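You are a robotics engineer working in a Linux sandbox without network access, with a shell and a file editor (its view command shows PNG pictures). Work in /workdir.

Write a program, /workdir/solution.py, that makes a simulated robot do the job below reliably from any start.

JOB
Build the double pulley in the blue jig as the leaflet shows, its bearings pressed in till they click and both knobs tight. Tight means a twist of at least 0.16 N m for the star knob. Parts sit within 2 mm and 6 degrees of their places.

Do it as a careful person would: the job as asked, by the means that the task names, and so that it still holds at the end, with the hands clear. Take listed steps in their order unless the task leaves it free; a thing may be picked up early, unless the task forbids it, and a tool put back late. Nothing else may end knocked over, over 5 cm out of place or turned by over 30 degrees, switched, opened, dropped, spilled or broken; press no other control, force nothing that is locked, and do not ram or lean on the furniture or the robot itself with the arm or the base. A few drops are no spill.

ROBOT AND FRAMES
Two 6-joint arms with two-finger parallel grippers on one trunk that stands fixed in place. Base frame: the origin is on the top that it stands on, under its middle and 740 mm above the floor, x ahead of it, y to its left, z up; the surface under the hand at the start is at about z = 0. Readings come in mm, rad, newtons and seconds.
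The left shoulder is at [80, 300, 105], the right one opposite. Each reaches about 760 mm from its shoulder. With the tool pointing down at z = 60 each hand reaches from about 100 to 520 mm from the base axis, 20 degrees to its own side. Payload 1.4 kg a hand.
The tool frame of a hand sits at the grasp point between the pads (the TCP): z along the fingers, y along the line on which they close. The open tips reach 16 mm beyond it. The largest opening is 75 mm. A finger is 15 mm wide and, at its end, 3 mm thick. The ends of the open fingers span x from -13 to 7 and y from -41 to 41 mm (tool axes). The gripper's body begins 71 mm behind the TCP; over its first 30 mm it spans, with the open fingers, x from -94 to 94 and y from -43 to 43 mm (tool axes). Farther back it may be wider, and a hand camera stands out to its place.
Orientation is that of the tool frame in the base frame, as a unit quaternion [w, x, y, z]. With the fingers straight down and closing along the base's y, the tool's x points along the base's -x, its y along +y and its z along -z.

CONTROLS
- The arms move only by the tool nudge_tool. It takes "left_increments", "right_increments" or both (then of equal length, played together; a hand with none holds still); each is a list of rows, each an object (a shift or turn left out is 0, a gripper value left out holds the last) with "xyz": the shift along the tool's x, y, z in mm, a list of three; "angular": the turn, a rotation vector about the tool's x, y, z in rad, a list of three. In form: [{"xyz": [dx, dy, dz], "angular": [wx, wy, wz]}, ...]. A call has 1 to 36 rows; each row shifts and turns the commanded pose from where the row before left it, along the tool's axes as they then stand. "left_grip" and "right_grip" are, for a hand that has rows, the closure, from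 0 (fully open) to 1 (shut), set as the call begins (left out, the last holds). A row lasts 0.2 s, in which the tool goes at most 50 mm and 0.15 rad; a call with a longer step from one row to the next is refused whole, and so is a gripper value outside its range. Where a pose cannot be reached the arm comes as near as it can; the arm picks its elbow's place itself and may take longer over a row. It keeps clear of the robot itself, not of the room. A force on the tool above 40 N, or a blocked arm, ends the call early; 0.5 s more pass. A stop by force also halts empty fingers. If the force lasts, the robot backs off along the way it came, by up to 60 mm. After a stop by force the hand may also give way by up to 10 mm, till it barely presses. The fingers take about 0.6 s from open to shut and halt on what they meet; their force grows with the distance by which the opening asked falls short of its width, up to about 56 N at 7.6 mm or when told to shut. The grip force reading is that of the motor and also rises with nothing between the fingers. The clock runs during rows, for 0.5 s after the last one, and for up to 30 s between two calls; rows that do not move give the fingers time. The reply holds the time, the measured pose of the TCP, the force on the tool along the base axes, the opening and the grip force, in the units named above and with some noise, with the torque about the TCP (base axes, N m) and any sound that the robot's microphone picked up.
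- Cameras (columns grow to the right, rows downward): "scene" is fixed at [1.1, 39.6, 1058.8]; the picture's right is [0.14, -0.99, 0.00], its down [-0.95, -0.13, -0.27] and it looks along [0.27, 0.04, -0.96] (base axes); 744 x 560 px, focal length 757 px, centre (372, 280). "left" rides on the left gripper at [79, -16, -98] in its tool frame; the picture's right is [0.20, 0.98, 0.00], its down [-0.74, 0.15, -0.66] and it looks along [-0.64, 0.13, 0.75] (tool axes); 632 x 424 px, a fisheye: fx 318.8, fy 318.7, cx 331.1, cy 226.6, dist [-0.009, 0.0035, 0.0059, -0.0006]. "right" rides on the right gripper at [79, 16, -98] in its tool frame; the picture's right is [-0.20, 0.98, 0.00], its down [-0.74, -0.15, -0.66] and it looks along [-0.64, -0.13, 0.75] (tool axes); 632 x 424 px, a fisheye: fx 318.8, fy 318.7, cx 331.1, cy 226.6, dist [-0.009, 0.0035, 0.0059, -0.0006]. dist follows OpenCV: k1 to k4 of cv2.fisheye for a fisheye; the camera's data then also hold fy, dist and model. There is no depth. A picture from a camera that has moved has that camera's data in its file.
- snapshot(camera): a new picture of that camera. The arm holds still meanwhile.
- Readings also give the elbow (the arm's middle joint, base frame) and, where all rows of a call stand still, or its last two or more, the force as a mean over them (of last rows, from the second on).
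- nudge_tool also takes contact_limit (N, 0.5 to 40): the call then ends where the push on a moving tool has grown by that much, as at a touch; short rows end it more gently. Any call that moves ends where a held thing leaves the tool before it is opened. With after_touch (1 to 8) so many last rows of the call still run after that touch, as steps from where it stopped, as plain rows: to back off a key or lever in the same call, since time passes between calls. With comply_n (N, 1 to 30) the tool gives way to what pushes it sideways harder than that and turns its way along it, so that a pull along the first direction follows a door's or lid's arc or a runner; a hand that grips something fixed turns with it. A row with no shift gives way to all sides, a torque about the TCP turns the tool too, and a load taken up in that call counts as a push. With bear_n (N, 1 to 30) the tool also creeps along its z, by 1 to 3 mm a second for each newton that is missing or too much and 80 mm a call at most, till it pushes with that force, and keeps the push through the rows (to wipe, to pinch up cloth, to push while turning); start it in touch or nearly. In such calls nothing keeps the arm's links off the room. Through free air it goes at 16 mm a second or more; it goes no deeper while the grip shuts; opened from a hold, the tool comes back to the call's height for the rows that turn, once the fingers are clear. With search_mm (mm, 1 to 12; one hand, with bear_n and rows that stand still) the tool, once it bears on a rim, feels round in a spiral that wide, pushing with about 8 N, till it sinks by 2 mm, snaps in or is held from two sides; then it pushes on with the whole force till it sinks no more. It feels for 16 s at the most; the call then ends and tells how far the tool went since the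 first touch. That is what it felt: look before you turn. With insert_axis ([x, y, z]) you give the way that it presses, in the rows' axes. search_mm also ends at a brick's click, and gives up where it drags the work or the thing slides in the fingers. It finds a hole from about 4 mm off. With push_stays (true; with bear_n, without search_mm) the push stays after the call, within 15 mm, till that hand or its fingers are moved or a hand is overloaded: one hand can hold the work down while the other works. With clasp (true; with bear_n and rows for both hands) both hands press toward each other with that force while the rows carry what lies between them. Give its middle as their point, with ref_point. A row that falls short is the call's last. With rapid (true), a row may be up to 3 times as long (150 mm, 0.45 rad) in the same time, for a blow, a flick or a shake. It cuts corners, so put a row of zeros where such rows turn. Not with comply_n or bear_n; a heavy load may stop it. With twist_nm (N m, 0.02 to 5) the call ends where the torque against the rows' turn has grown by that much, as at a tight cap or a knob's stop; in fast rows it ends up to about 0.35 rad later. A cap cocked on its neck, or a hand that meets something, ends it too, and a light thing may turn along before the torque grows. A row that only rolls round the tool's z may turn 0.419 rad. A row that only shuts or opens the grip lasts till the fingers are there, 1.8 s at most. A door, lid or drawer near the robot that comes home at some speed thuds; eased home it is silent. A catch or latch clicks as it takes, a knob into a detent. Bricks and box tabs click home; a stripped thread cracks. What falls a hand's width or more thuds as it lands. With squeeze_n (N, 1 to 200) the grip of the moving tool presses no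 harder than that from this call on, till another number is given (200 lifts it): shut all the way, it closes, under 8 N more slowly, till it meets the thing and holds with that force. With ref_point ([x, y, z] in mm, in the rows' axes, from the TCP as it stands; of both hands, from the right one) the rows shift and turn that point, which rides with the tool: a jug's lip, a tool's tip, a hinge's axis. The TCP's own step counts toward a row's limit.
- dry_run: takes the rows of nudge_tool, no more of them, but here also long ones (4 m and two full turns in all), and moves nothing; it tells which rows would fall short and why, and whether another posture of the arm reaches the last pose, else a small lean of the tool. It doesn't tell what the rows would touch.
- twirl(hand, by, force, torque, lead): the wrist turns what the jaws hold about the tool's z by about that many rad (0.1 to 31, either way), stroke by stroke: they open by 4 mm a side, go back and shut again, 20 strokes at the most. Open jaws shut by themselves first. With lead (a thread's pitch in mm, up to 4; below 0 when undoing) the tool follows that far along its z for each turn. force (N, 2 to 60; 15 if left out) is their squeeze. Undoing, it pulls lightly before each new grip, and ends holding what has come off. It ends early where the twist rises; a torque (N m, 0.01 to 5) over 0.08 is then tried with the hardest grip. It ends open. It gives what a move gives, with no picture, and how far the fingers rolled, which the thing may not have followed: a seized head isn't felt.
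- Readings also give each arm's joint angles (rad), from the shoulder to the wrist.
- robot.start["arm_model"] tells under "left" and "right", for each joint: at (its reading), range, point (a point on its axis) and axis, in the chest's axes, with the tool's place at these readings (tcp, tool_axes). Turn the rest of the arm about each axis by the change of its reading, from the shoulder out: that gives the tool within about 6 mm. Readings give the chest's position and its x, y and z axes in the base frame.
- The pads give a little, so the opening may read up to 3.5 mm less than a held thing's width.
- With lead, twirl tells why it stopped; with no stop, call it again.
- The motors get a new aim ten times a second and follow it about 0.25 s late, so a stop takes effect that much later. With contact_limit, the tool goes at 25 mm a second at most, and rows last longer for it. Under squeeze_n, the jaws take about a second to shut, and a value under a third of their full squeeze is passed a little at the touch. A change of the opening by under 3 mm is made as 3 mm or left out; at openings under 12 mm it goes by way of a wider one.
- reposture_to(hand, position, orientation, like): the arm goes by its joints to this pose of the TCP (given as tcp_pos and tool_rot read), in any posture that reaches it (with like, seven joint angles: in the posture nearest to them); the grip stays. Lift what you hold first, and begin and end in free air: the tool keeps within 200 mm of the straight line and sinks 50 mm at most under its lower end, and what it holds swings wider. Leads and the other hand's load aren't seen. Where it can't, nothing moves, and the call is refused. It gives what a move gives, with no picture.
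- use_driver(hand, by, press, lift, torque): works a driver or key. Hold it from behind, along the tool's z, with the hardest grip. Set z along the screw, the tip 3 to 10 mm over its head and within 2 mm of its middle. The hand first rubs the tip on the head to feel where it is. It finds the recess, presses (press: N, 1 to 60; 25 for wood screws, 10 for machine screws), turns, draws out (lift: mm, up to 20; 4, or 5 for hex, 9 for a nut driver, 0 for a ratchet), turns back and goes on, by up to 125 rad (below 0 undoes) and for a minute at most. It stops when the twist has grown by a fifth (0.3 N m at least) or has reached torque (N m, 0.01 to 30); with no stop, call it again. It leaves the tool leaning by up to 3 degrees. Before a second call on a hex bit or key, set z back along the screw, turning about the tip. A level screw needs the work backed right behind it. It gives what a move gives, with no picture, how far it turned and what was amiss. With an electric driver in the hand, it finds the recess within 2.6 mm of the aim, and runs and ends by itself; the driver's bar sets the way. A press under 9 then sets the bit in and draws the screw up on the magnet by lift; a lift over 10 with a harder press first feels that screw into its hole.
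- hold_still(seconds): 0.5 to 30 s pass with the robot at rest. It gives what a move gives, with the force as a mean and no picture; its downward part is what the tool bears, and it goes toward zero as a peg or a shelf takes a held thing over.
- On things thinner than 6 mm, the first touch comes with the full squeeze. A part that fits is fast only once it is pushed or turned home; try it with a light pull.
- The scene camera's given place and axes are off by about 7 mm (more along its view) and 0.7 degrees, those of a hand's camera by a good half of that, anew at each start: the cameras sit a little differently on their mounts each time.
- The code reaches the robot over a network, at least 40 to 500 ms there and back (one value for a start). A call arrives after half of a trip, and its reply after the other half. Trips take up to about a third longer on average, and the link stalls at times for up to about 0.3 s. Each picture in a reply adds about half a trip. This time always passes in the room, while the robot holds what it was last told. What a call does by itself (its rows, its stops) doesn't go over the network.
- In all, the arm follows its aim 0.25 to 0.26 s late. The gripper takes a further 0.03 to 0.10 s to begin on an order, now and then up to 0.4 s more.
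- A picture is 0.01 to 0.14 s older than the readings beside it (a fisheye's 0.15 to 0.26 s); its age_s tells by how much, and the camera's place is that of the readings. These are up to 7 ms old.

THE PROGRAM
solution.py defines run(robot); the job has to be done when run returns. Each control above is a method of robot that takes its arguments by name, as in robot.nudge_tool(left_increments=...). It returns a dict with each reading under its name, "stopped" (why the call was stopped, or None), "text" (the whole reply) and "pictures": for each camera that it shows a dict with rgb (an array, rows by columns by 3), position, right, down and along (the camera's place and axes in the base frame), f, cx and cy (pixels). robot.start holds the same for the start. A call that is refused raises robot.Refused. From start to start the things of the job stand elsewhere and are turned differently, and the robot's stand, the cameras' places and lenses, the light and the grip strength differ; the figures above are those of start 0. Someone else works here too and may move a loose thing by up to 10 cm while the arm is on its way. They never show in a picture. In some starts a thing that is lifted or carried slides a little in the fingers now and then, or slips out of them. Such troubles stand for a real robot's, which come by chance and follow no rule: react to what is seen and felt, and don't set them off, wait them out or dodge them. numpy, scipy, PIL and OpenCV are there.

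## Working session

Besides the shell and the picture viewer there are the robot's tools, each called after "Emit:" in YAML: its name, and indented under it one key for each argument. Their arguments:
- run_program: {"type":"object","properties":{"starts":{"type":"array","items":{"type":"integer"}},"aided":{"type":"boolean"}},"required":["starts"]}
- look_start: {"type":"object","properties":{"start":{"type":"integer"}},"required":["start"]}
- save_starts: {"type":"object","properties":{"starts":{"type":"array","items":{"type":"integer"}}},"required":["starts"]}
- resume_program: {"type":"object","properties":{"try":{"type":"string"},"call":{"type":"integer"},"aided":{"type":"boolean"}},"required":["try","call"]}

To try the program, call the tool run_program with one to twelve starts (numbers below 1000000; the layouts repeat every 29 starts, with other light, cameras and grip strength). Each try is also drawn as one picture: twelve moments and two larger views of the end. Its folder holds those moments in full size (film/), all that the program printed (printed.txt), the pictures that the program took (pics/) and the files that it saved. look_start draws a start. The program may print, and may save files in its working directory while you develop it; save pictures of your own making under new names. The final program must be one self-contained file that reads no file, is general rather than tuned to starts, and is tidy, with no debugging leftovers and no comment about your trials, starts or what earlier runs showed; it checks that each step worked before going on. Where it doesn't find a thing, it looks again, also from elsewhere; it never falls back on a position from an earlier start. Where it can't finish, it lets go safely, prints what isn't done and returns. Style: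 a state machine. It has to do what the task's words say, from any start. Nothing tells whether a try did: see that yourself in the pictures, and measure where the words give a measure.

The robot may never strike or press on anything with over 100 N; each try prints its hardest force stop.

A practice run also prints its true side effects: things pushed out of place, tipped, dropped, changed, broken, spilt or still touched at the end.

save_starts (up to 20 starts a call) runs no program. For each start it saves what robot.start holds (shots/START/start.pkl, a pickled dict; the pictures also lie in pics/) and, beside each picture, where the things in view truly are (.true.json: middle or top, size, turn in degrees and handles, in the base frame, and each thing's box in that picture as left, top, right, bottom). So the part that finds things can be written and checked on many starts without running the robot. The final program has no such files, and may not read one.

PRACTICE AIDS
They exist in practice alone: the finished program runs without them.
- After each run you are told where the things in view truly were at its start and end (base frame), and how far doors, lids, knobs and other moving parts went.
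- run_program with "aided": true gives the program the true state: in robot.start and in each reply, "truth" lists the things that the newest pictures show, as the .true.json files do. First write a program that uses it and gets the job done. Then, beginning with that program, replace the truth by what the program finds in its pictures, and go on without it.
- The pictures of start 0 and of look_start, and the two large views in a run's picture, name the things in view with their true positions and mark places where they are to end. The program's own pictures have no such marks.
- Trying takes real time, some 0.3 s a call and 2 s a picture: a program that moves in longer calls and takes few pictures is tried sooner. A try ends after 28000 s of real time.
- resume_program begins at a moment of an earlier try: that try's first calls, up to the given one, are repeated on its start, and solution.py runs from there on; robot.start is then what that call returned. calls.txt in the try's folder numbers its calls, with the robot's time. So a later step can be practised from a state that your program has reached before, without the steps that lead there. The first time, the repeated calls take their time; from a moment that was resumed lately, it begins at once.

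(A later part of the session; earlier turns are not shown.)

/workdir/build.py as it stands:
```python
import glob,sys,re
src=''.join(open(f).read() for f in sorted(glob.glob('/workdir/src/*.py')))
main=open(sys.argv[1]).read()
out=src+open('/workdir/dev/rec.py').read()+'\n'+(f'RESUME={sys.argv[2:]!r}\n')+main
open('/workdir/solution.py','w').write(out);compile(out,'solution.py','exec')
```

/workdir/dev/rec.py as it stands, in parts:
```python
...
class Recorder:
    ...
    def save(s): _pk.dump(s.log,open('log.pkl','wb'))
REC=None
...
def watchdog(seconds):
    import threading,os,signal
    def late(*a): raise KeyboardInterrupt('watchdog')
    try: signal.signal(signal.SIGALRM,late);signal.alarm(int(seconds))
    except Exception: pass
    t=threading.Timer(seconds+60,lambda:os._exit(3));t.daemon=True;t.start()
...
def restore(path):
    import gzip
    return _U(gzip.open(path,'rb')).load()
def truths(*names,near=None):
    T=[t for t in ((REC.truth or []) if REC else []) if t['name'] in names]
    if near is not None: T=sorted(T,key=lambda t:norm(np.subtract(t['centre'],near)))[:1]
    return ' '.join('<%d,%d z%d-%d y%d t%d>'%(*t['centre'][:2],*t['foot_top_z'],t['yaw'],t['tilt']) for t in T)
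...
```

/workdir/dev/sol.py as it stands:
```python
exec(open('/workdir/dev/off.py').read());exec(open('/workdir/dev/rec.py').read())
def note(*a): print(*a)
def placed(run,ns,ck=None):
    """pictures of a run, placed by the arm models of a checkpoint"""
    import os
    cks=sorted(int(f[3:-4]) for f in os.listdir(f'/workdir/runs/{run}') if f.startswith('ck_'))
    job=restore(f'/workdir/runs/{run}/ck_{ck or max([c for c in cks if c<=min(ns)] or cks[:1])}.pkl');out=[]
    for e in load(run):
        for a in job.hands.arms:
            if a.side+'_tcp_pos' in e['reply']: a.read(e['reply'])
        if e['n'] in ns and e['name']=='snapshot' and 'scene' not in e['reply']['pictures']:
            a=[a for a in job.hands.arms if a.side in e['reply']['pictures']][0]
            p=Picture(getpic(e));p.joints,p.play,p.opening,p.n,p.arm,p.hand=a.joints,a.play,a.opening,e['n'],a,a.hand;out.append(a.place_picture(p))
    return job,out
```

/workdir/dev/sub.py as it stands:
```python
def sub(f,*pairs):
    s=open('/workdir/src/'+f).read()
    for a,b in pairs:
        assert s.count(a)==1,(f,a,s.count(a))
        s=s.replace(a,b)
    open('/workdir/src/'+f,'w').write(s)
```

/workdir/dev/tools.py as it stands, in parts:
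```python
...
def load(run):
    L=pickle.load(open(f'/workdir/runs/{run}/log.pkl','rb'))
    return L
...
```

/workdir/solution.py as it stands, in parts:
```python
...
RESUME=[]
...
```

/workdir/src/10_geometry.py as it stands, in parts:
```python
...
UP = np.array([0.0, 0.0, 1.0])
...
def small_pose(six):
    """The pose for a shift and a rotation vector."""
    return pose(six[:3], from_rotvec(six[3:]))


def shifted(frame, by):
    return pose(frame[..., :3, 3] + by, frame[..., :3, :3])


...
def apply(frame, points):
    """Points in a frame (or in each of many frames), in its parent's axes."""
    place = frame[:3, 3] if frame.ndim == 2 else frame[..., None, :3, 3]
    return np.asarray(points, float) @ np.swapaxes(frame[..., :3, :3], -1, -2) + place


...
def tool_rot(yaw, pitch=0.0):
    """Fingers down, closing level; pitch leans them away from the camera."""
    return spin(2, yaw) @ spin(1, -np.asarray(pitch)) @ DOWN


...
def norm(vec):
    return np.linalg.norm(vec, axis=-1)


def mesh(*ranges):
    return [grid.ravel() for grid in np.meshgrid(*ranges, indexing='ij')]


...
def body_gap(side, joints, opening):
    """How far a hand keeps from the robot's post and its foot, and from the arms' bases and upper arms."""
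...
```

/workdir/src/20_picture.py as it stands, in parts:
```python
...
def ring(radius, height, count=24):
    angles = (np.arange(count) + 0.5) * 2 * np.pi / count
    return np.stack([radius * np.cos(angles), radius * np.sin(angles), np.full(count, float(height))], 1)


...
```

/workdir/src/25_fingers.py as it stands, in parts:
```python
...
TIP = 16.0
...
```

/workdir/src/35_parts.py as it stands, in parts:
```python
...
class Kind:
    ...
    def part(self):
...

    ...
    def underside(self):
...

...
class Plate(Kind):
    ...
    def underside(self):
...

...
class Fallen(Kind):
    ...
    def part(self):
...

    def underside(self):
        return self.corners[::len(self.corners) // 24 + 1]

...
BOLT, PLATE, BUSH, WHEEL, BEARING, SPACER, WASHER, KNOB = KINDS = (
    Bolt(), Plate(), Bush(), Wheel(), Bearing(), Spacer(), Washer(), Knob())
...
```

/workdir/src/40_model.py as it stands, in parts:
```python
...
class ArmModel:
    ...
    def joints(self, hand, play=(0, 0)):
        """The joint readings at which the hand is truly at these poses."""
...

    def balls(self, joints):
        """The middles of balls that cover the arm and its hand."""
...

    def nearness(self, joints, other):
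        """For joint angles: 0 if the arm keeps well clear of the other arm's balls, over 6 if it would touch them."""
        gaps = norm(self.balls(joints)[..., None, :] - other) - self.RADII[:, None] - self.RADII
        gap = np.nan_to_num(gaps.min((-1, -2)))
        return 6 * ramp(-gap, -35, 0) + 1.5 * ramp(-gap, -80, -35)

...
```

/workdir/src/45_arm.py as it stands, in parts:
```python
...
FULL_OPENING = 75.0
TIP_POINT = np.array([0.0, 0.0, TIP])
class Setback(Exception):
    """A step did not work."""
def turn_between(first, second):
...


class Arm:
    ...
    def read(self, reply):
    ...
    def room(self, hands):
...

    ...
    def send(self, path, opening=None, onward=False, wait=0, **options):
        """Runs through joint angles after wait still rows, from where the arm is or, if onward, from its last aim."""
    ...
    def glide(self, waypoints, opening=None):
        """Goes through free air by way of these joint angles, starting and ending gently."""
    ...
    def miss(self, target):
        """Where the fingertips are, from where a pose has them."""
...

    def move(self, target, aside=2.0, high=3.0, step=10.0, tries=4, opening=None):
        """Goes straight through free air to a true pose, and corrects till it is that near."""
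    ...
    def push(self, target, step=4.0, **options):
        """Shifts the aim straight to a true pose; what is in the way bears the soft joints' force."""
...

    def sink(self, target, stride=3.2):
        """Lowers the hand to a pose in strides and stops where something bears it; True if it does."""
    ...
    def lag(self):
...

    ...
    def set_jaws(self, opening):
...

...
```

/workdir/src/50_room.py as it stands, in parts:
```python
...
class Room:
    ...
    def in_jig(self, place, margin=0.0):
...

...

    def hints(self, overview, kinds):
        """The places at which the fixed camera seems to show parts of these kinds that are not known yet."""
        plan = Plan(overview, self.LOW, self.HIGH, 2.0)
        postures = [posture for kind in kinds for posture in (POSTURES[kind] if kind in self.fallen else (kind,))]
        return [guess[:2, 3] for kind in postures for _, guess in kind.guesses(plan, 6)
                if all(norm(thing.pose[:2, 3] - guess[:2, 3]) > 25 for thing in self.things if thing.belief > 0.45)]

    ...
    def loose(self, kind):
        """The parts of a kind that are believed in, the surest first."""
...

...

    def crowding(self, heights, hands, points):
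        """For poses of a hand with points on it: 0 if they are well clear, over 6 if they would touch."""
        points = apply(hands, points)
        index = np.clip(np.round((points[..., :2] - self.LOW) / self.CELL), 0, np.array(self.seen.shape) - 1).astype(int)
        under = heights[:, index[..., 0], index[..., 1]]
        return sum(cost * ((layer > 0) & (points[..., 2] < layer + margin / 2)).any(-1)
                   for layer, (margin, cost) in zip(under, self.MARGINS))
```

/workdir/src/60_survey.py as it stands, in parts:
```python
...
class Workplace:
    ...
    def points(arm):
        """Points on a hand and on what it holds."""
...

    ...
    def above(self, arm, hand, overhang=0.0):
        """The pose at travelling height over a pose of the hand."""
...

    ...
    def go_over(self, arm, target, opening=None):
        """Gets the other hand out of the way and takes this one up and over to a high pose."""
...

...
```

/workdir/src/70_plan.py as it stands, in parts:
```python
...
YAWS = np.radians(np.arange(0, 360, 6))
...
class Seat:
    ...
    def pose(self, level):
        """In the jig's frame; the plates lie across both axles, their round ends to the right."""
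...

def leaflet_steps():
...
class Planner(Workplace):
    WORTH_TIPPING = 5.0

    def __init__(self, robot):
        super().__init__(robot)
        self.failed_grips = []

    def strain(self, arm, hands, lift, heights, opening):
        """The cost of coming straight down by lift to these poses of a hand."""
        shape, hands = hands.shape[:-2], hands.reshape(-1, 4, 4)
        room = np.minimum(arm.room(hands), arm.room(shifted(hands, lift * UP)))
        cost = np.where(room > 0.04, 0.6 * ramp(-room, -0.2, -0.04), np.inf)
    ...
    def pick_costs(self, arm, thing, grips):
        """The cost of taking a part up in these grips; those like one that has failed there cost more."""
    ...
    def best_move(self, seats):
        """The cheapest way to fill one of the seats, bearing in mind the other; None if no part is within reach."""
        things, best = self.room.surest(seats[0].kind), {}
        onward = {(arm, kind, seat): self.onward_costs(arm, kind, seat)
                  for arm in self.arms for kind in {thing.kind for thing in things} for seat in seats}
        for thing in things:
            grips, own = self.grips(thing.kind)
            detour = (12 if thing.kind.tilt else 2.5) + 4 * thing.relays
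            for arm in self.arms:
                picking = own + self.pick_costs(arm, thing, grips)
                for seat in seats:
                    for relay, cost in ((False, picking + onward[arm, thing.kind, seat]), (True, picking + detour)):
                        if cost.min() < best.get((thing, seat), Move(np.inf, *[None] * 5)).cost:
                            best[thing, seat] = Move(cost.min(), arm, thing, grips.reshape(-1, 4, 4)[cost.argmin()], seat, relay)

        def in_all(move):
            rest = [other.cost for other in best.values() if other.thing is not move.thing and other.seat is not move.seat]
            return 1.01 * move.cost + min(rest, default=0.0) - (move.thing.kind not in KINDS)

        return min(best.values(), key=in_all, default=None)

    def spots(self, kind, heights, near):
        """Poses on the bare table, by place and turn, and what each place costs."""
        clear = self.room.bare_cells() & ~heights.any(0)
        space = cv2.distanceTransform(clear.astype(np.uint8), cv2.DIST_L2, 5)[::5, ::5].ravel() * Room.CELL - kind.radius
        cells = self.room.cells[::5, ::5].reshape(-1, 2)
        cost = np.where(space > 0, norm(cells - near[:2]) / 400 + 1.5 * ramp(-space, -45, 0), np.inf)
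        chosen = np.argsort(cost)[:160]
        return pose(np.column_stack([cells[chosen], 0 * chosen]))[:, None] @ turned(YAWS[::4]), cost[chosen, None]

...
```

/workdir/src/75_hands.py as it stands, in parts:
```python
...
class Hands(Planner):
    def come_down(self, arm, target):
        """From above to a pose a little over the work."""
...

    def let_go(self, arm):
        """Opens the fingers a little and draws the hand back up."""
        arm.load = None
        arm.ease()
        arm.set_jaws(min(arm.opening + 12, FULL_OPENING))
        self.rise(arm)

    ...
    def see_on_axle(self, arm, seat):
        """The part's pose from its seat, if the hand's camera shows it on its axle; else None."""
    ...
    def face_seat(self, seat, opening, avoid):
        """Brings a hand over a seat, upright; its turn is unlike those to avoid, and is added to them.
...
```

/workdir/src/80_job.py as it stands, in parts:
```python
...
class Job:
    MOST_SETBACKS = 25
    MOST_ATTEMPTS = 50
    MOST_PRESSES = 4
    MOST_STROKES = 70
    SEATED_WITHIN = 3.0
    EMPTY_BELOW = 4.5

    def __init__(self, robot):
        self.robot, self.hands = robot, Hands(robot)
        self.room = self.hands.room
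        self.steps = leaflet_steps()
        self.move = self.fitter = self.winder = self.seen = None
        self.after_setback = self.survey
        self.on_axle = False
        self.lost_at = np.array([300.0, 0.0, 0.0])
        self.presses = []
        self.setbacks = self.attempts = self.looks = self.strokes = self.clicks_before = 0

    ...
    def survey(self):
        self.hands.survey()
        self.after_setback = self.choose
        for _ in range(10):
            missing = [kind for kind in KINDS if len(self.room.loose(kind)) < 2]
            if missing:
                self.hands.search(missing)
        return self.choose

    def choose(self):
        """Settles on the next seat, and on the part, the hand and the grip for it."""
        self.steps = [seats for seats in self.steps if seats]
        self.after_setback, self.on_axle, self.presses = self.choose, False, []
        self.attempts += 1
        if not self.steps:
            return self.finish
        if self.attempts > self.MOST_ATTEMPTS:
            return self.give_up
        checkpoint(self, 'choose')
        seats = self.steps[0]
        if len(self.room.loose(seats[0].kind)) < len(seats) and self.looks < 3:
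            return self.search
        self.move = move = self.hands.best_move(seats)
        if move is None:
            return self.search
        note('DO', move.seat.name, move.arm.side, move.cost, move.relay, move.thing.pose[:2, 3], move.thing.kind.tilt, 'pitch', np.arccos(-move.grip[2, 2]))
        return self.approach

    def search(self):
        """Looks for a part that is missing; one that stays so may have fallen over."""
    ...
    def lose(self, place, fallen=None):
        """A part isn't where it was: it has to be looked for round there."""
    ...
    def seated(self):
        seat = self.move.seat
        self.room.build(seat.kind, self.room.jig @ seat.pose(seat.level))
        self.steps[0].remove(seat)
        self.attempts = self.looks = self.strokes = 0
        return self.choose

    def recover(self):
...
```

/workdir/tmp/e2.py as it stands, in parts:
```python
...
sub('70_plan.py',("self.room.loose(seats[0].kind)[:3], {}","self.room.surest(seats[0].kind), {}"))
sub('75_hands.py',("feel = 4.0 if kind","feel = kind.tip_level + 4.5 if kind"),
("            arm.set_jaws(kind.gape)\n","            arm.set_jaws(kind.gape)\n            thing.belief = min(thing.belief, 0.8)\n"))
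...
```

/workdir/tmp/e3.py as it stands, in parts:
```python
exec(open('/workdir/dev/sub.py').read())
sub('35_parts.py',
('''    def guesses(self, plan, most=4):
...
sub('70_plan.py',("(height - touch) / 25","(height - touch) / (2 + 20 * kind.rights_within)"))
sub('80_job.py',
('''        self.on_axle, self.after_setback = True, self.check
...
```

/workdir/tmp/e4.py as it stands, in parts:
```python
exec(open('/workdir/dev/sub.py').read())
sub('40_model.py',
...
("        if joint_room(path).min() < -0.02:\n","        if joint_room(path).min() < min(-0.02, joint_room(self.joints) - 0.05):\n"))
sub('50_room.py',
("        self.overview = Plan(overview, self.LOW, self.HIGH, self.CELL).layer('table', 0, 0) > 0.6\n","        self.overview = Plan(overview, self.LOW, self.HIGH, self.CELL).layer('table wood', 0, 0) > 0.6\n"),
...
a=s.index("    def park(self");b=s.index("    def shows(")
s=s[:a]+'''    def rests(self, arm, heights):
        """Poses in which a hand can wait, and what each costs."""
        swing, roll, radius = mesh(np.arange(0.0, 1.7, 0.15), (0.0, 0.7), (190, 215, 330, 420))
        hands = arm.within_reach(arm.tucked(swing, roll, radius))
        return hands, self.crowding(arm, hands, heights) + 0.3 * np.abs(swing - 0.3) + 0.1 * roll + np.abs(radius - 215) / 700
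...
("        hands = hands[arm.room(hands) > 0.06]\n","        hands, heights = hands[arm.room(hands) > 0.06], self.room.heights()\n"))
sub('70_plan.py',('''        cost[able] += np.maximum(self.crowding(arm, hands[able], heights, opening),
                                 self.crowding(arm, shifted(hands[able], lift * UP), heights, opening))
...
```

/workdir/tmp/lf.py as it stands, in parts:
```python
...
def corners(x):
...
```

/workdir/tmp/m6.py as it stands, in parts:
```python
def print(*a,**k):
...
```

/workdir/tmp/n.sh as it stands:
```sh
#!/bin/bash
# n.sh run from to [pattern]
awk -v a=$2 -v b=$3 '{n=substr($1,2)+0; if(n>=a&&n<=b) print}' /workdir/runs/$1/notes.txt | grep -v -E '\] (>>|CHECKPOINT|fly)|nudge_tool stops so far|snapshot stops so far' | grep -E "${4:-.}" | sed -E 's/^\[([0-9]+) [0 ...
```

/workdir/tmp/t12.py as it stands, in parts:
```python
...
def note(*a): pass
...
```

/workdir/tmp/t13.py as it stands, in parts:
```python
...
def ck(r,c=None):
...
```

```bash
cd /workdir && cp -r src tmp/src_028 && cat > tmp/e5.py <<'E'
exec(open('/workdir/dev/sub.py').read())
sub('70_plan.py',('''    def spots(self, kind, heights, near):''','''    def hemmed_in(self, move):
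        """Whether a fallen part lies so near other things that it cannot be gripped or lifted."""
        thing = move.thing
        if thing.kind in KINDS or thing.pose[2, 3] > 12:
            return False
        return max(self.pick_costs(move.arm, thing, move.grip), self.room.overhang(thing)) > 4.5

    def way_out(self, thing):
        """For a part that is hemmed in: a hand, its pose with the fingertips on top of the part, and a shift that frees it."""
        heights, kind = self.room.heights(thing), thing.kind
        shifts = np.vstack([ring(length, 0.0, 16) for length in (30, 55)])
        parts = shifted(thing.pose, shifts * np.array([0.3, 0.65, 1.0])[:, None, None] - thing.pose[2, 3] * UP)
        own = self.room.crowding(heights, parts[..., None, :, :] @ pose(kind.underside()), np.zeros((1, 3))).sum((0, 2))
        shift = shifts[(own + norm(shifts) / 40).argmin()]
        yaw, pitch = mesh(YAWS[::3], (0.0, 0.3, 0.6))
        rot = tool_rot(yaw, pitch)
        hands = pose(apply(thing.pose, kind.height * UP) - TIP * rot[..., 2], rot)
        costs = np.array([self.strain(arm, np.array([hands, shifted(hands, shift)]), 25, heights, self.DRAG_OPENING).max(0) + pitch
                          + 0.05 * turn_between(hands, arm.hand) + 0.3 * (arm.side in self.parked) for arm in self.arms])
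        if not np.isfinite(costs.min()):
            raise Setback('no hand reaches the ' + kind.name)
        index, choice = np.unravel_index(costs.argmin(), costs.shape)
        note('way out', shift, own.min(), costs.min(), pitch[choice])
        return self.arms[index], hands[choice], shift

    def spots(self, kind, heights, near):'''),
('''    WORTH_TIPPING = 5.0
''','''    WORTH_TIPPING = 5.0
    DRAG_OPENING = 10.0
'''),
("- (move.thing.kind not in KINDS)","- 20 * (move.thing.kind not in KINDS)"),
('''        """The cheapest way to fill one of the seats, bearing in mind the other; None if no part is within reach."""''',
'''        """The cheapest way to fill one of the seats, bearing in mind the other; a fallen part goes first. None if there is none."""'''))
sub('75_hands.py',('''    def let_go(self, arm):''','''    def drag(self, thing):
        """Slides a part over the table, clear of its neighbours, with the fingertips pressing on it."""
        arm, hand, shift = self.way_out(thing)
        self.go_over(arm, self.above(arm, hand), self.DRAG_OPENING)
        self.come_down(arm, shifted(hand, 14 * UP))
        arm.move(shifted(hand, 12 * UP))
        if arm.sink(shifted(hand, -(hand[2, 3] - TIP + 3) * UP)):
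            for _ in range(int(norm(shift) / 5)):
                arm.push(shifted(arm.aimed, 5 * shift / norm(shift) + np.clip(arm.lag() - 3.5, -3, 3) * UP))
                note('drag', arm.miss(hand), arm.lag(), arm.force, truths(thing.kind.name, near=thing.pose[:3, 3]))
                if arm.stopped or norm(arm.miss(arm.aimed)[:2]) > 15:
                    break
            thing.pose, thing.quality = shifted(thing.pose, arm.miss(hand) * [1, 1, 0] - thing.pose[2, 3] * UP), 0.0
        self.let_go(arm)

    def let_go(self, arm):'''))
sub('50_room.py',('''    def hints(self, overview, kinds):''','''    def unbuild(self, kind, place):
        """A part has left its seat."""
        self.built = [thing for thing in self.built if thing.kind is not kind or norm(thing.pose[:3, 3] - place) > 1]
        self.wanted[kind] = self.wanted.get(kind, 0) + 1

    def hints(self, overview, kinds):'''),
('''    def crowding(self, heights, hands, points):''','''    def overhang(self, thing):
        """For a loose part: over 6 if something stands over it that it would take along when lifted."""
        return self.crowding(self.heights(thing), shifted(thing.pose, (15 - thing.pose[2, 3]) * UP), thing.kind.underside())

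    def crowding(self, heights, hands, points):'''))
sub('80_job.py',
("if len(self.room.loose(seats[0].kind)) < len(seats) and self.looks < 3:","if len(self.room.loose(seats[0].kind)) < self.room.wanted[seats[0].kind] and self.looks < 3:"),
('''        return self.approach

''','''        return self.approach

'''),
('''            return self.choose
        return self.grip

''','''            return self.choose
        return self.drag if self.drags < self.MOST_DRAGS and hands.hemmed_in(self.move) else self.grip

    def drag(self):
        self.drags += 1
        self.hands.drag(self.move.thing)
        return self.choose

'''),
("    MOST_PRESSES = 4\n","    MOST_PRESSES = MOST_DRAGS = 4\n"),
("self.setbacks = self.attempts = self.looks = self.strokes = self.clicks_before = 0","self.setbacks = self.attempts = self.looks = self.drags = self.strokes = self.clicks_before = 0"),
('''        self.attempts = self.looks = self.strokes = 0
        return self.choose
''','''        self.attempts = self.looks = self.drags = self.strokes = 0
        return self.check_washer if seat.kind is KNOB and self.steps[0] else self.choose

    def check_washer(self):
        """Looks whether the washer under the other knob's seat has stayed on its bolt; if not, it is to be put back."""
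        self.after_setback, sides = self.check_washer, []
        seat = next(seat for seat in leaflet_steps()[-2] if seat.axles == self.steps[0][0].axles)
        for _ in range(3):
            arm, _ = self.hands.face_seat(seat, FULL_OPENING, sides)
            if self.hands.see_on_axle(arm, seat) is not None:
                return self.choose
        place = (self.room.jig @ seat.pose(seat.level))[:3, 3]
        self.room.unbuild(WASHER, place)
        self.lose(place, WASHER)
        self.steps.insert(0, [seat])
        return self.choose
'''))
E
cat dev/sub.py; python3 tmp/e5.py; ls runs/028_start174 | grep ck_ | tr '\n' ' '; sed -n 40,56p src/10_geometry.py;  sed -n 62,73p src/10_geometry.py
```

```text
def sub(f,*pairs):
    s=open('/workdir/src/'+f).read()
    for a,b in pairs:
        assert s.count(a)==1,(f,a,s.count(a))
        s=s.replace(a,b)
    open('/workdir/src/'+f,'w').write(s)
ck_110.pkl ck_142.pkl ck_144.pkl ck_151.pkl ck_153.pkl ck_156.pkl ck_186.pkl ck_216.pkl ck_274.pkl ck_310.pkl ck_355.pkl ck_399.pkl ck_40.pkl ck_427.pkl ck_456.pkl ck_518.pkl ck_521.pkl ck_524.pkl ck_528.pkl ck_540.pkl ck_556.pkl ck_559.pkl ck_561.pkl ck_564.pkl ck_576.pkl ck_579.pkl ck_590.pkl ck_601.pkl ck_613.pkl ck_624.pkl ck_627.pkl ck_640.pkl ck_644.pkl ck_67.pkl ck_91.pkl def pose(place=(0.0, 0.0, 0.0), rot=np.eye(3)):
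    place, rot = np.asarray(place, float), np.asarray(rot, float)
    out = np.zeros(np.broadcast_shapes(place.shape[:-1], rot.shape[:-2]) + (4, 4))
    out[..., :3, :3], out[..., :3, 3], out[..., 3, 3] = rot, place, 1.0
    return out


def flat_pose(x, y, yaw=0.0, z=0.0):
    return pose((x, y, z), spin(2, yaw))


def small_pose(six):
    """The pose for a shift and a rotation vector."""
    return pose(six[:3], from_rotvec(six[3:]))


def shifted(frame, by):


def apply(frame, points):
    """Points in a frame (or in each of many frames), in its parent's axes."""
    place = frame[:3, 3] if frame.ndim == 2 else frame[..., None, :3, 3]
    return np.asarray(points, float) @ np.swapaxes(frame[..., :3, :3], -1, -2) + place


def yaw_of(frame):
    return np.arctan2(frame[1, 0], frame[0, 0])
```

```bash
cd /workdir && python3 - <<'E'
exec(open('/workdir/dev/sub.py').read())
sub('35_parts.py',("        return self.corners[::len(self.corners) // 24 + 1]","        return self.corners[::len(self.corners) // 24 + 1] if self.tilt else self.part.underside()"))
E
cat > tmp/m11.py <<'E'
def run(robot):
    global REC
    watchdog(2400);robot=REC=Recorder(robot,int(RESUME[1]) if RESUME else 0)
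    try:
        job=restore(f'/workdir/runs/{RESUME[0]}/ck_{RESUME[1]}.pkl')
        job.__dict__.setdefault('drags',0)
        job.MOST_SETBACKS=job.setbacks+4;job.MOST_ATTEMPTS=job.attempts+15
        left=[int(RESUME[2])];old=Job.seated
        def seated(self):
            s=old(self);left[0]-=1
            return s if left[0] else None
        Job.seated=seated
        job.run(getattr(job,RESUME[3]) if RESUME[3:] else job.choose)
    except BaseException: print(_tb.format_exc()[-600:],flush=True)
    robot.save()
E
python3 build.py tmp/m11.py 028_start174 456 1; python3 - <<'E'
exec(open('/workdir/dev/sol.py').read())
for c in (456,564):
    job=restore(f'/workdir/runs/028_start174/ck_{c}.pkl');h=job.hands
    m=h.best_move(job.steps[0]);print(m.cost,h.hemmed_in(m),job.room.overhang(m.thing));h.way_out(m.thing)
E
```

```text
1.6 True 19.400000000000002
way out [30.56 45.73  0.  ] 9.600000000000001 0.7007855302353044 0.0
20.302553097067342 True 7.3999999999999995
way out [30.56 45.73  0.  ] 3.3 0.43254956719588433 0.0
```

Emit:
resume_program:
  try: "028_start174"
  call: 456
  aided: true

```text
start 174: the program ran to its end; ended at 714 s after 57 calls; force stops 0; side effects: none; picture: runs/029_start174/film.png
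truly, at the start (base frame, mm): side plate middle [230.0, 337.0, 18.0], turned -96.0 degrees; side plate middle [320.0, 328.0, 18.0], turned -96.0 degrees; axle bolt middle [249.0, 55.0, 26.0], turned -92.0 degrees; flanged bush middle [433.0, 69.0, 5.0], turned 40.0 degrees; pulley wheel middle [149.0, -153.0, 8.0], turned 150.0 degrees; spacer middle [341.0, -191.0, 4.0], turned 0.0 degrees; washer middle [294.0, -293.0, 17.0], turned -104.0 degrees; axle bolt middle [204.0, 12.0, 26.0], turned 99.0 degrees; flanged bush middle [441.0, 179.0, 5.0], turned 34.0 degrees; pulley wheel middle [433.0, -302.0, 8.0], turned 25.0 degrees; spacer middle [200.0, -82.0, 4.0], turned 4.0 degrees; washer middle [344.0, -306.0, 17.0], turned -104.0 degrees; ball bearing middle [257.0, -6.0, 5.0], turned -35.0 degrees; star knob middle [209.0, 121.0, 11.0], turned -172.0 degrees; ball bearing middle [399.0, -145.0, 5.0], turned 36.0 degrees; star knob middle [407.0, -29.0, 11.0], turned -101.0 degrees
truly, at the end (base frame, mm): side plate middle [328.0, 25.0, 18.0], turned -90.0 degrees; side plate middle [328.0, 26.0, 48.0], turned -90.0 degrees; axle bolt middle [328.0, 65.0, 36.0], turned -90.0 degrees; pulley wheel middle [328.0, 65.0, 30.0], turned 154.0 degrees; washer middle [294.0, -293.0, 17.0], turned -104.0 degrees; axle bolt middle [328.0, -15.0, 36.0], turned -89.0 degrees; pulley wheel middle [328.0, -15.0, 30.0], turned -32.0 degrees; washer middle [344.0, -306.0, 17.0], turned -104.0 degrees; star knob middle [209.0, 121.0, 11.0], turned -172.0 degrees; star knob middle [407.0, -29.0, 11.0], turned -101.0 degrees; washer pegs middle [319.0, -299.0, 10.0], turned -104.0 degrees; pulley leaflet middle [588.0, -12.0, 133.0], turned -94.0 degrees; hex key middle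 [548.0, -335.0, 3.0], turned -115.0 degrees; plate rest middle [275.0, 332.0, 8.0], turned -96.0 degrees; enamel mug middle [568.0, -505.0, 40.0], turned 50.0 degrees; tape measure middle [638.0, -305.0, 33.0], turned -70.0 degrees
```

```bash
cd /workdir && W=150 tmp/n.sh 029_start174 456 520 'drag|DO|way|look_at|SETB|peck|SEATED'; python3 build.py tmp/m11.py 028_start174 564 1
```

```text
456 DO side plate left 1.6 False [379.5 40.1] 0.0 pitch 0.2
459 look_at side plate 0.8 [-0.0 -0.6 0.9]
459 way out [30.5 45.7 0. ] 9.3 0.4 0.0
468 drag [2.1 0.3 0.5 ] 3.6 [0.8 -4.6 8.2] <394,48 z-2-21 y-51 t10>
469 drag [4.9 3.5 -0.0] 2.9 [-1.1 -2.3 5.5] <394,48 z-2-21 y-51 t10>
470 drag [7.8 8.9 -1.6] 1.9 [-4.2 0.4 5. ] <394,49 z-1-18 y-51 t7>
471 drag [9.9 12.1 -2.0] 3.1 [1.7 -5.6 8.7] <396,51 z-1-18 y-49 t7>
472 drag [12.9 16.5 -2.3] 3.2 [1.8 -5.1 7.4] <399,56 z-1-17 y-44 t7>
473 drag [14.9 20.7 -2.1] 3.6 [1. -4.2 7.7] <401,60 z-1-17 y-44 t7>
474 drag [18.1 25.1 -2.6] 3.0 [-1.8 -1.3 5. ] <404,64 z-1-17 y-42 t6>
475 drag [20.5 28.3 -2.8] 3.3 [0.6 -3.3 7.8] <405,67 z-1-17 y-42 t6>
476 drag [23.8 33.0 -3.0] 3.3 [1.8 -3.8 8. ] <408,71 z-1-16 y-40 t6>
477 drag [26.3 37.1 -3.4 ] 3.1 [1.1 -5. 6.8] <411,76 z-1-16 y-38 t6>
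478 drag [28.7 41.6 -3.6] 3.2 [-2.2 0.1 5.9] <413,80 z-1-16 y-38 t6>
481 DO side plate left 0.5 False [408.2 81.2] 0.0 pitch 0.3
483 look_at side plate 1.0 [-8.3 -9.9 4.6]
485 look_at side plate 0.9 [-0.7 -1.0 -0.5]
506 peck (0, 0) [-0.2 0.1 0.6] -7.7 0.8 <327,25 z53-57 y-90 t1>
513 SEATED? side plate 0.9 [0.1 1.7 -0.5] <328,26 z46-49 y-90 t0>
```

Emit:
resume_program:
  try: "028_start174"
  call: 564
  aided: true

```text
start 174: the program ran to its end; ended at 888 s after 57 calls; force stops 0; side effects: none; picture: runs/030_start174/film.png
truly, at the start (base frame, mm): side plate middle [230.0, 337.0, 18.0], turned -96.0 degrees; side plate middle [320.0, 328.0, 18.0], turned -96.0 degrees; axle bolt middle [249.0, 55.0, 26.0], turned -92.0 degrees; flanged bush middle [433.0, 69.0, 5.0], turned 40.0 degrees; pulley wheel middle [149.0, -153.0, 8.0], turned 150.0 degrees; spacer middle [341.0, -191.0, 4.0], turned 0.0 degrees; washer middle [294.0, -293.0, 17.0], turned -104.0 degrees; axle bolt middle [204.0, 12.0, 26.0], turned 99.0 degrees; flanged bush middle [441.0, 179.0, 5.0], turned 34.0 degrees; pulley wheel middle [433.0, -302.0, 8.0], turned 25.0 degrees; spacer middle [200.0, -82.0, 4.0], turned 4.0 degrees; washer middle [344.0, -306.0, 17.0], turned -104.0 degrees; ball bearing middle [257.0, -6.0, 5.0], turned -35.0 degrees; star knob middle [209.0, 121.0, 11.0], turned -172.0 degrees; ball bearing middle [399.0, -145.0, 5.0], turned 36.0 degrees; star knob middle [407.0, -29.0, 11.0], turned -101.0 degrees
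truly, at the end (base frame, mm): side plate middle [327.0, 25.0, 18.0], turned -90.0 degrees; side plate middle [327.0, 25.0, 48.0], turned -90.0 degrees; axle bolt middle [327.0, 65.0, 36.0], turned -90.0 degrees; pulley wheel middle [327.0, 65.0, 30.0], turned 174.0 degrees; washer middle [294.0, -293.0, 17.0], turned -104.0 degrees; axle bolt middle [327.0, -15.0, 36.0], turned -90.0 degrees; pulley wheel middle [327.0, -15.0, 30.0], turned -35.0 degrees; washer middle [344.0, -306.0, 17.0], turned -104.0 degrees; star knob middle [209.0, 121.0, 11.0], turned -172.0 degrees; star knob middle [425.0, -35.0, 11.0], turned -138.0 degrees; washer pegs middle [319.0, -299.0, 10.0], turned -104.0 degrees; pulley leaflet middle [588.0, -12.0, 133.0], turned -94.0 degrees; hex key middle [548.0, -335.0, 3.0], turned -115.0 degrees; enamel mug middle [568.0, -505.0, 40.0], turned 50.0 degrees; plate rest middle [275.0, 332.0, 8.0], turned -96.0 degrees; tape measure middle [638.0, -305.0, 33.0], turned -70.0 degrees
```

```bash
cd /workdir && W=150 tmp/n.sh 030_start174 564 640 'drag|DO|way|SETB' | sed -n '1,4p;12,16p'; python3 build.py tmp/m11.py 028_start124 714 2 check_washer; W=170 tmp/n.sh 028_start143 0 700 'SETB|robot:' | grep -v "twist\|heard" | head; W=170 tmp/n.sh 028_start124 41 66 | head -30
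```

```text
564 DO side plate left 20.3 False [383.5 25.3 ] 0.0 pitch 0.0
567 way out [30.5 45.7 0. ] 3.2 0.1 0.0
577 drag [1.2 0.6 -0.5] 3.8 [1.1 -5.3 10.5] <400,34 z0-3 y-90 t0>
578 drag [4.3 4.2 -0.4] 3.5 [0.9 -6. 10.2] <402,38 z0-3 y-90 t0>
586 drag [26.3 36.8 -1.0] 3.5 [-1. -2. 7.2] <421,71 z0-3 y-91 t0>
587 drag [28.7 40.1 -1.0] 3.5 [1.2 -5.3 9.9] <327,25 z16-19 y-90 t0>
590 DO side plate left 0.4 False [413.3 65.8] 0.0 pitch 0.1
122 robot: nudge_tool right hand out of reach, approached as far as the arm can: row 15 (row 15: the arm would meet the other arm; short by 17.0 mm and 0.05 rad)
122 SETBACK the robot's own body is in the right arm's way 
676 robot: nudge_tool stopped in row 6 (right hand): the torque grew by the amount asked
41 DO axle bolt on the left left 0.0 False [311.2 126.8] 0.0 pitch 0.0
44 look_at axle bolt 0.8 [1.0 0.6 -0.1]
46 look_at axle bolt 0.7 [0.2 -1.1 -1.9]
50 grasp off [0.2 -0.6 -0.4] <323,137 z0-51 y-42 t0>
51 gripped 8.4
52 in hand 0.5 0.5 [-0.0 0.1 0.0] [-0.0 -0.0 0.3] | 0.5 [-0.6 0.0 0.8] [-0.0 -0.5 0.7] 8.4 <323,136 z0-51 y-42 t0>
56 in hand 0.1 0.0 [-0.0 -0.0 -0.4] [-0.0 0.0 0.0] | 0.1 [4.1 0.0 4.7] [0.0 -4.7 -4.3] 8.4 <278,15 z10-61 y-33 t0>
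56 jig [24 24 24 19] 91 [-0.6 -0.1 -1.2] [0.0 0.1 -0.1]
57 SETBACK the axle bolt on the left does not go on 
58 spot 0.3 [140. 60.]
61 robot: nudge_tool stopped in row 4 (left hand): the held thing left the tool
61 SETBACK the axle bolt slipped out of the left hand 
61 DROP axle bolt [139.0 60.2 51.6] <189,198 z0-51 y76 t0> <153,66 z0-51 y-34 t0>
```

Emit:
resume_program:
  try: "028_start124"
  call: 714
  aided: true

```text
start 124: the program ran to its end; ended at 1152 s after 101 calls; force stops 0; side effects: none; picture: runs/031_start124/film.png
truly, at the start (base frame, mm): side plate middle [236.0, 299.0, 18.0], turned -88.0 degrees; side plate middle [326.0, 302.0, 18.0], turned -88.0 degrees; axle bolt middle [189.0, 198.0, 26.0], turned 76.0 degrees; flanged bush middle [173.0, -38.0, 5.0], turned -79.0 degrees; pulley wheel middle [40.0, -106.0, 8.0], turned 94.0 degrees; spacer middle [254.0, -382.0, 4.0], turned -14.0 degrees; washer middle [247.0, -320.0, 17.0], turned -89.0 degrees; axle bolt middle [323.0, 137.0, 26.0], turned -42.0 degrees; flanged bush middle [381.0, 400.0, 5.0], turned -7.0 degrees; pulley wheel middle [190.0, -115.0, 8.0], turned -58.0 degrees; spacer middle [439.0, 44.0, 4.0], turned -16.0 degrees; washer middle [299.0, -320.0, 17.0], turned -89.0 degrees; ball bearing middle [387.0, -215.0, 5.0], turned -76.0 degrees; star knob middle [370.0, 66.0, 11.0], turned -82.0 degrees; ball bearing middle [168.0, -293.0, 5.0], turned -28.0 degrees; star knob middle [375.0, -334.0, 11.0], turned 47.0 degrees
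truly, at the end (base frame, mm): side plate middle [278.0, -25.0, 48.0], turned -90.0 degrees; side plate middle [278.0, -25.0, 18.0], turned -89.0 degrees; axle bolt middle [278.0, -65.0, 36.0], turned -97.0 degrees; pulley wheel middle [278.0, -65.0, 30.0], turned -30.0 degrees; washer middle [278.0, -65.0, 51.0], turned -170.0 degrees; pulley wheel middle [278.0, 15.0, 30.0], turned -21.0 degrees; washer middle [278.0, 15.0, 51.0], turned -60.0 degrees; star knob middle [277.0, 15.0, 64.0], turned 169.0 degrees; star knob middle [279.0, -64.0, 64.0], turned 52.0 degrees; plate rest middle [281.0, 301.0, 8.0], turned -88.0 degrees; washer pegs middle [273.0, -320.0, 10.0], turned -89.0 degrees; pulley leaflet middle [570.0, -9.0, 133.0], turned -88.0 degrees; pencil middle [488.0, 495.0, 4.0], turned -75.0 degrees; notebook middle [558.0, 325.0, 7.0], turned -84.0 degrees; duct tape middle [598.0, 495.0, 24.0], turned -90.0 degrees; hex key middle [498.0, -385.0, 3.0], turned -115.0 degrees
```

```bash
cd /workdir && cat tmp/t13.py | head -30; awk '{n=substr($1,2)+0; if(n>=116&&n<=130) print}' runs/028_start143/notes.txt | cut -c1-170
```

```text
exec(open('/workdir/dev/sol.py').read())
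import os,time
def ck(r,c=None):
    job=restore(f"runs/{r}/ck_{c or min(int(f[3:-4]) for f in os.listdir(f'runs/{r}') if f.startswith('ck_'))}.pkl")
    if not hasattr(job.room,'wood'): job.room.wood=job.room.bare*0;job.room.overview=Room(Picture(getpic(load(r)[0],'scene'))).overview
    return job
if __name__=='__main__':
  for r in sorted(os.listdir('runs')):
    if not r.startswith('027'): continue
    job=ck(r);A,B=job.hands.arms;o=[]
    for e in load(r):
        if 'left_tcp_pos' in e['reply']:
            A.read(e['reply']);B.read(e['reply'])
            g=(norm(A.model.balls(A.joints)[:,None]-B.model.balls(B.joints))-A.model.RADII[:,None]-A.model.RADII).min();o.append((round(g),e['n']))
        if 'would meet' in e['reply']['text'] and '103' in r: print([l for l in e['reply']['text'].split('\n') if 'would meet' in l][0][120:])
    top=job.room.cells[job.room.table_top()]
    print(r,sorted(o)[:5],top[top[:,0]==300][:,1].min(),top[top[:,0]==300][:,1].max(),top[:,0].max())
  for r,c in (('027_start103',312),('027_start114',104)):
    job=ck(r,c);t0=time.time();m=job.hands.best_move(job.steps[0]);h=job.hands;print(m.arm.side,m.cost,m.relay,m.thing.pose[:2,3],time.time()-t0)
    o=h.other(m.arm);T=h.above(m.arm,m.thing.pose@m.grip);busy=m.arm.model.joints(shifted(T,-np.linspace(0,88,3)[:,None]*UP))
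    H,C=h.rests(o,h.room.heights());N=np.array([m.arm.model.nearness(busy,o.model.balls(j)).max() for j in o.model.joints(H)]);i=(C+2*N).argmin();print(H[i,:3,3],C[i],N[i])
[116 186s 210] down -0.18 0.82 [ 2.1 -0.2  4.7]
[119 189s 214] >> check
[120 189s 214] jig [24 24 24 21] 93 [0.38 0.24 0.7 ] [-0.    0.6   0.11]
[120 189s 215] SEATED? axle bolt on the right 0.89 [-0.08 -0.23 -0.58] <328,-215 z10-61 y-150 t0>
[120 189s 215] >> seated
[120 189s 215] >> choose
[120 189s 215] CHECKPOINT choose
[120 189s 215] DO side plate right 2.1 False [284.22 222.32] 0.0 pitch 0.5
[120 189s 215] >> approach
[120 189s 216] fly left [0.   0.08 0.16 0.24]
[121 193s 218] fly right [1.46 1.55 1.62 1.7 ]
[122 197s 220]   robot: nudge_tool right hand out of reach, approached as far as the arm can: row 15 (row 15: the arm would meet the other arm; short by 17.0 mm and 0.035
[122 197s 220] SETBACK the robot's own body is in the right arm's way 
[122 197s 220] >> recover
[124 199s 222] >> choose
[124 199s 222] CHECKPOINT choose
[124 199s 222] DO side plate left 2.5 True [284.22 222.32] 0.0 pitch 0.0
[124 199s 222] >> approach
[124 199s 223] fly right [1.4  1.48 1.56 1.64]
[125 204s 227] fly left [0.   0.08 0.16 0.24]
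[127 210s 231] look_at side plate 0.91 [ 1.17  1.7  -0.89]
[127 210s 231] >> grip
[129 212s 233] look_at side plate 0.91 [-0.19 -0.17 -0.59]
```

```bash
cd /workdir && python3 - <<'E'
__name__='x'
exec(open('/workdir/tmp/t13.py').read())
import copy
for r in ('027_start103','027_start114','027_start95','028_start143','028_start132','028_start124'):
    job=ck(r);A,B=job.hands.arms;o=[]
    a0,b0=copy.copy(A.model),copy.copy(B.model);a0.terms=a0.terms*0;b0.terms=b0.terms*0
    for e in load(r):
        if 'left_tcp_pos' in e['reply']:
            A.read(e['reply']);B.read(e['reply'])
            G=[(norm(a.balls(A.joints)[:,None]-b.balls(B.joints))-a.RADII[:,None]-a.RADII) for a,b in ((A.model,B.model),(a0,b0))]
            o.append((round(G[1].min()),round(G[0].min()),e['n'],'would meet' in e['reply']['text'],tuple(map(int,np.unravel_index(G[1].argmin(),G[1].shape)))))
    print(r,sorted(o)[:3],[x for x in o if x[3]][:4])
E
```

```text
027_start103 [(32, 23, 313, False, (8, 0)), (32, 24, 315, True, (8, 0)), (33, 24, 316, False, (8, 0))] [(32, 24, 315, True, (8, 0))]
027_start114 [(4, 12, 110, False, (8, 8)), (5, 12, 112, False, (8, 8)), (5, 13, 109, False, (8, 8))] [(7, 14, 108, True, (8, 8))]
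027_start95 [(25, 6, 315, False, (8, 0)), (26, 7, 304, False, (8, 0)), (36, 21, 306, False, (8, 0))] []
028_start143 [(41, 37, 122, True, (9, 8)), (41, 37, 123, False, (9, 8)), (42, 38, 124, False, (9, 8))] [(41, 37, 122, True, (9, 8))]
028_start132 [(92, 86, 331, False, (8, 0)), (92, 88, 335, False, (8, 0)), (94, 88, 342, False, (8, 0))] []
028_start124 [(83, 65, 475, False, (8, 0)), (90, 71, 463, False, (8, 0)), (92, 76, 465, False, (8, 0))] []
```

```bash
cd /workdir && sed -i 's/return 6 \* ramp(-gap, -35, 0) + 1.5 \* ramp(-gap, -80, -35)/return 6 * ramp(-gap, -50, -15) + 1.5 * ramp(-gap, -85, -50)/' src/40_model.py && cat > tmp/m12.py <<'E'
def print(*a,**k):
    import builtins
    builtins.print(*([" ".join(map(str,a))[:70]] if not k else a),**k)
_fly=Workplace.fly
COUNT=[]
def fly(self,arm,target,opening=None):
    _fly(self,arm,target,opening)
    n=len(self.room.built);seed=int(abs(self.room.jig[0,3])*10)
    if arm.load is not None and arm.load.kind in KINDS and n not in COUNT and self.room.in_jig(target[:3,3],20) and n in np.random.default_rng(seed).permutation(16)[:5]:
        kind=arm.load.kind;COUNT.append(n)
        rng=np.random.default_rng(seed+n)
        amount=.1 if kind is PLATE else .4
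        for _ in range(30):
            G=shifted(arm.hand,np.r_[rng.normal(0,22,2),0])@small_pose(np.r_[0,0,0,rng.uniform(-1,1,3)*[amount/2,amount,.4]])
            if arm.room(G)>.05 and body_gap(arm.side,arm.model.joints(G),75)>20 and apply(G,self.points(arm))[:,2].min()>70 and self.crowding(arm,G,self.room.heights(),75)<.5: arm.glide([arm.model.joints(G)]);break
        note('INJECT',kind.name,apply(arm.hand,TIP_POINT))
        arm.set_jaws(75);arm.set_jaws(0);arm.send([],None,True,1)
Workplace.fly=fly
def run(robot):
    global REC
    watchdog(7000);robot=REC=Recorder(robot,int(RESUME[1]) if RESUME else 0)
    try:
        job=restore(f'/workdir/runs/{RESUME[0]}/ck_{RESUME[1]}.pkl') if RESUME else Job(robot)
        if RESUME: COUNT.append(len(job.room.built))
        job.MOST_SETBACKS=job.setbacks+12;job.MOST_ATTEMPTS=25
        job.run(job.choose if RESUME else None)
    except BaseException: print(_tb.format_exc()[-300:],flush=True)
    robot.save()
E
python3 build.py tmp/m12.py
```

```text
(no output)
```

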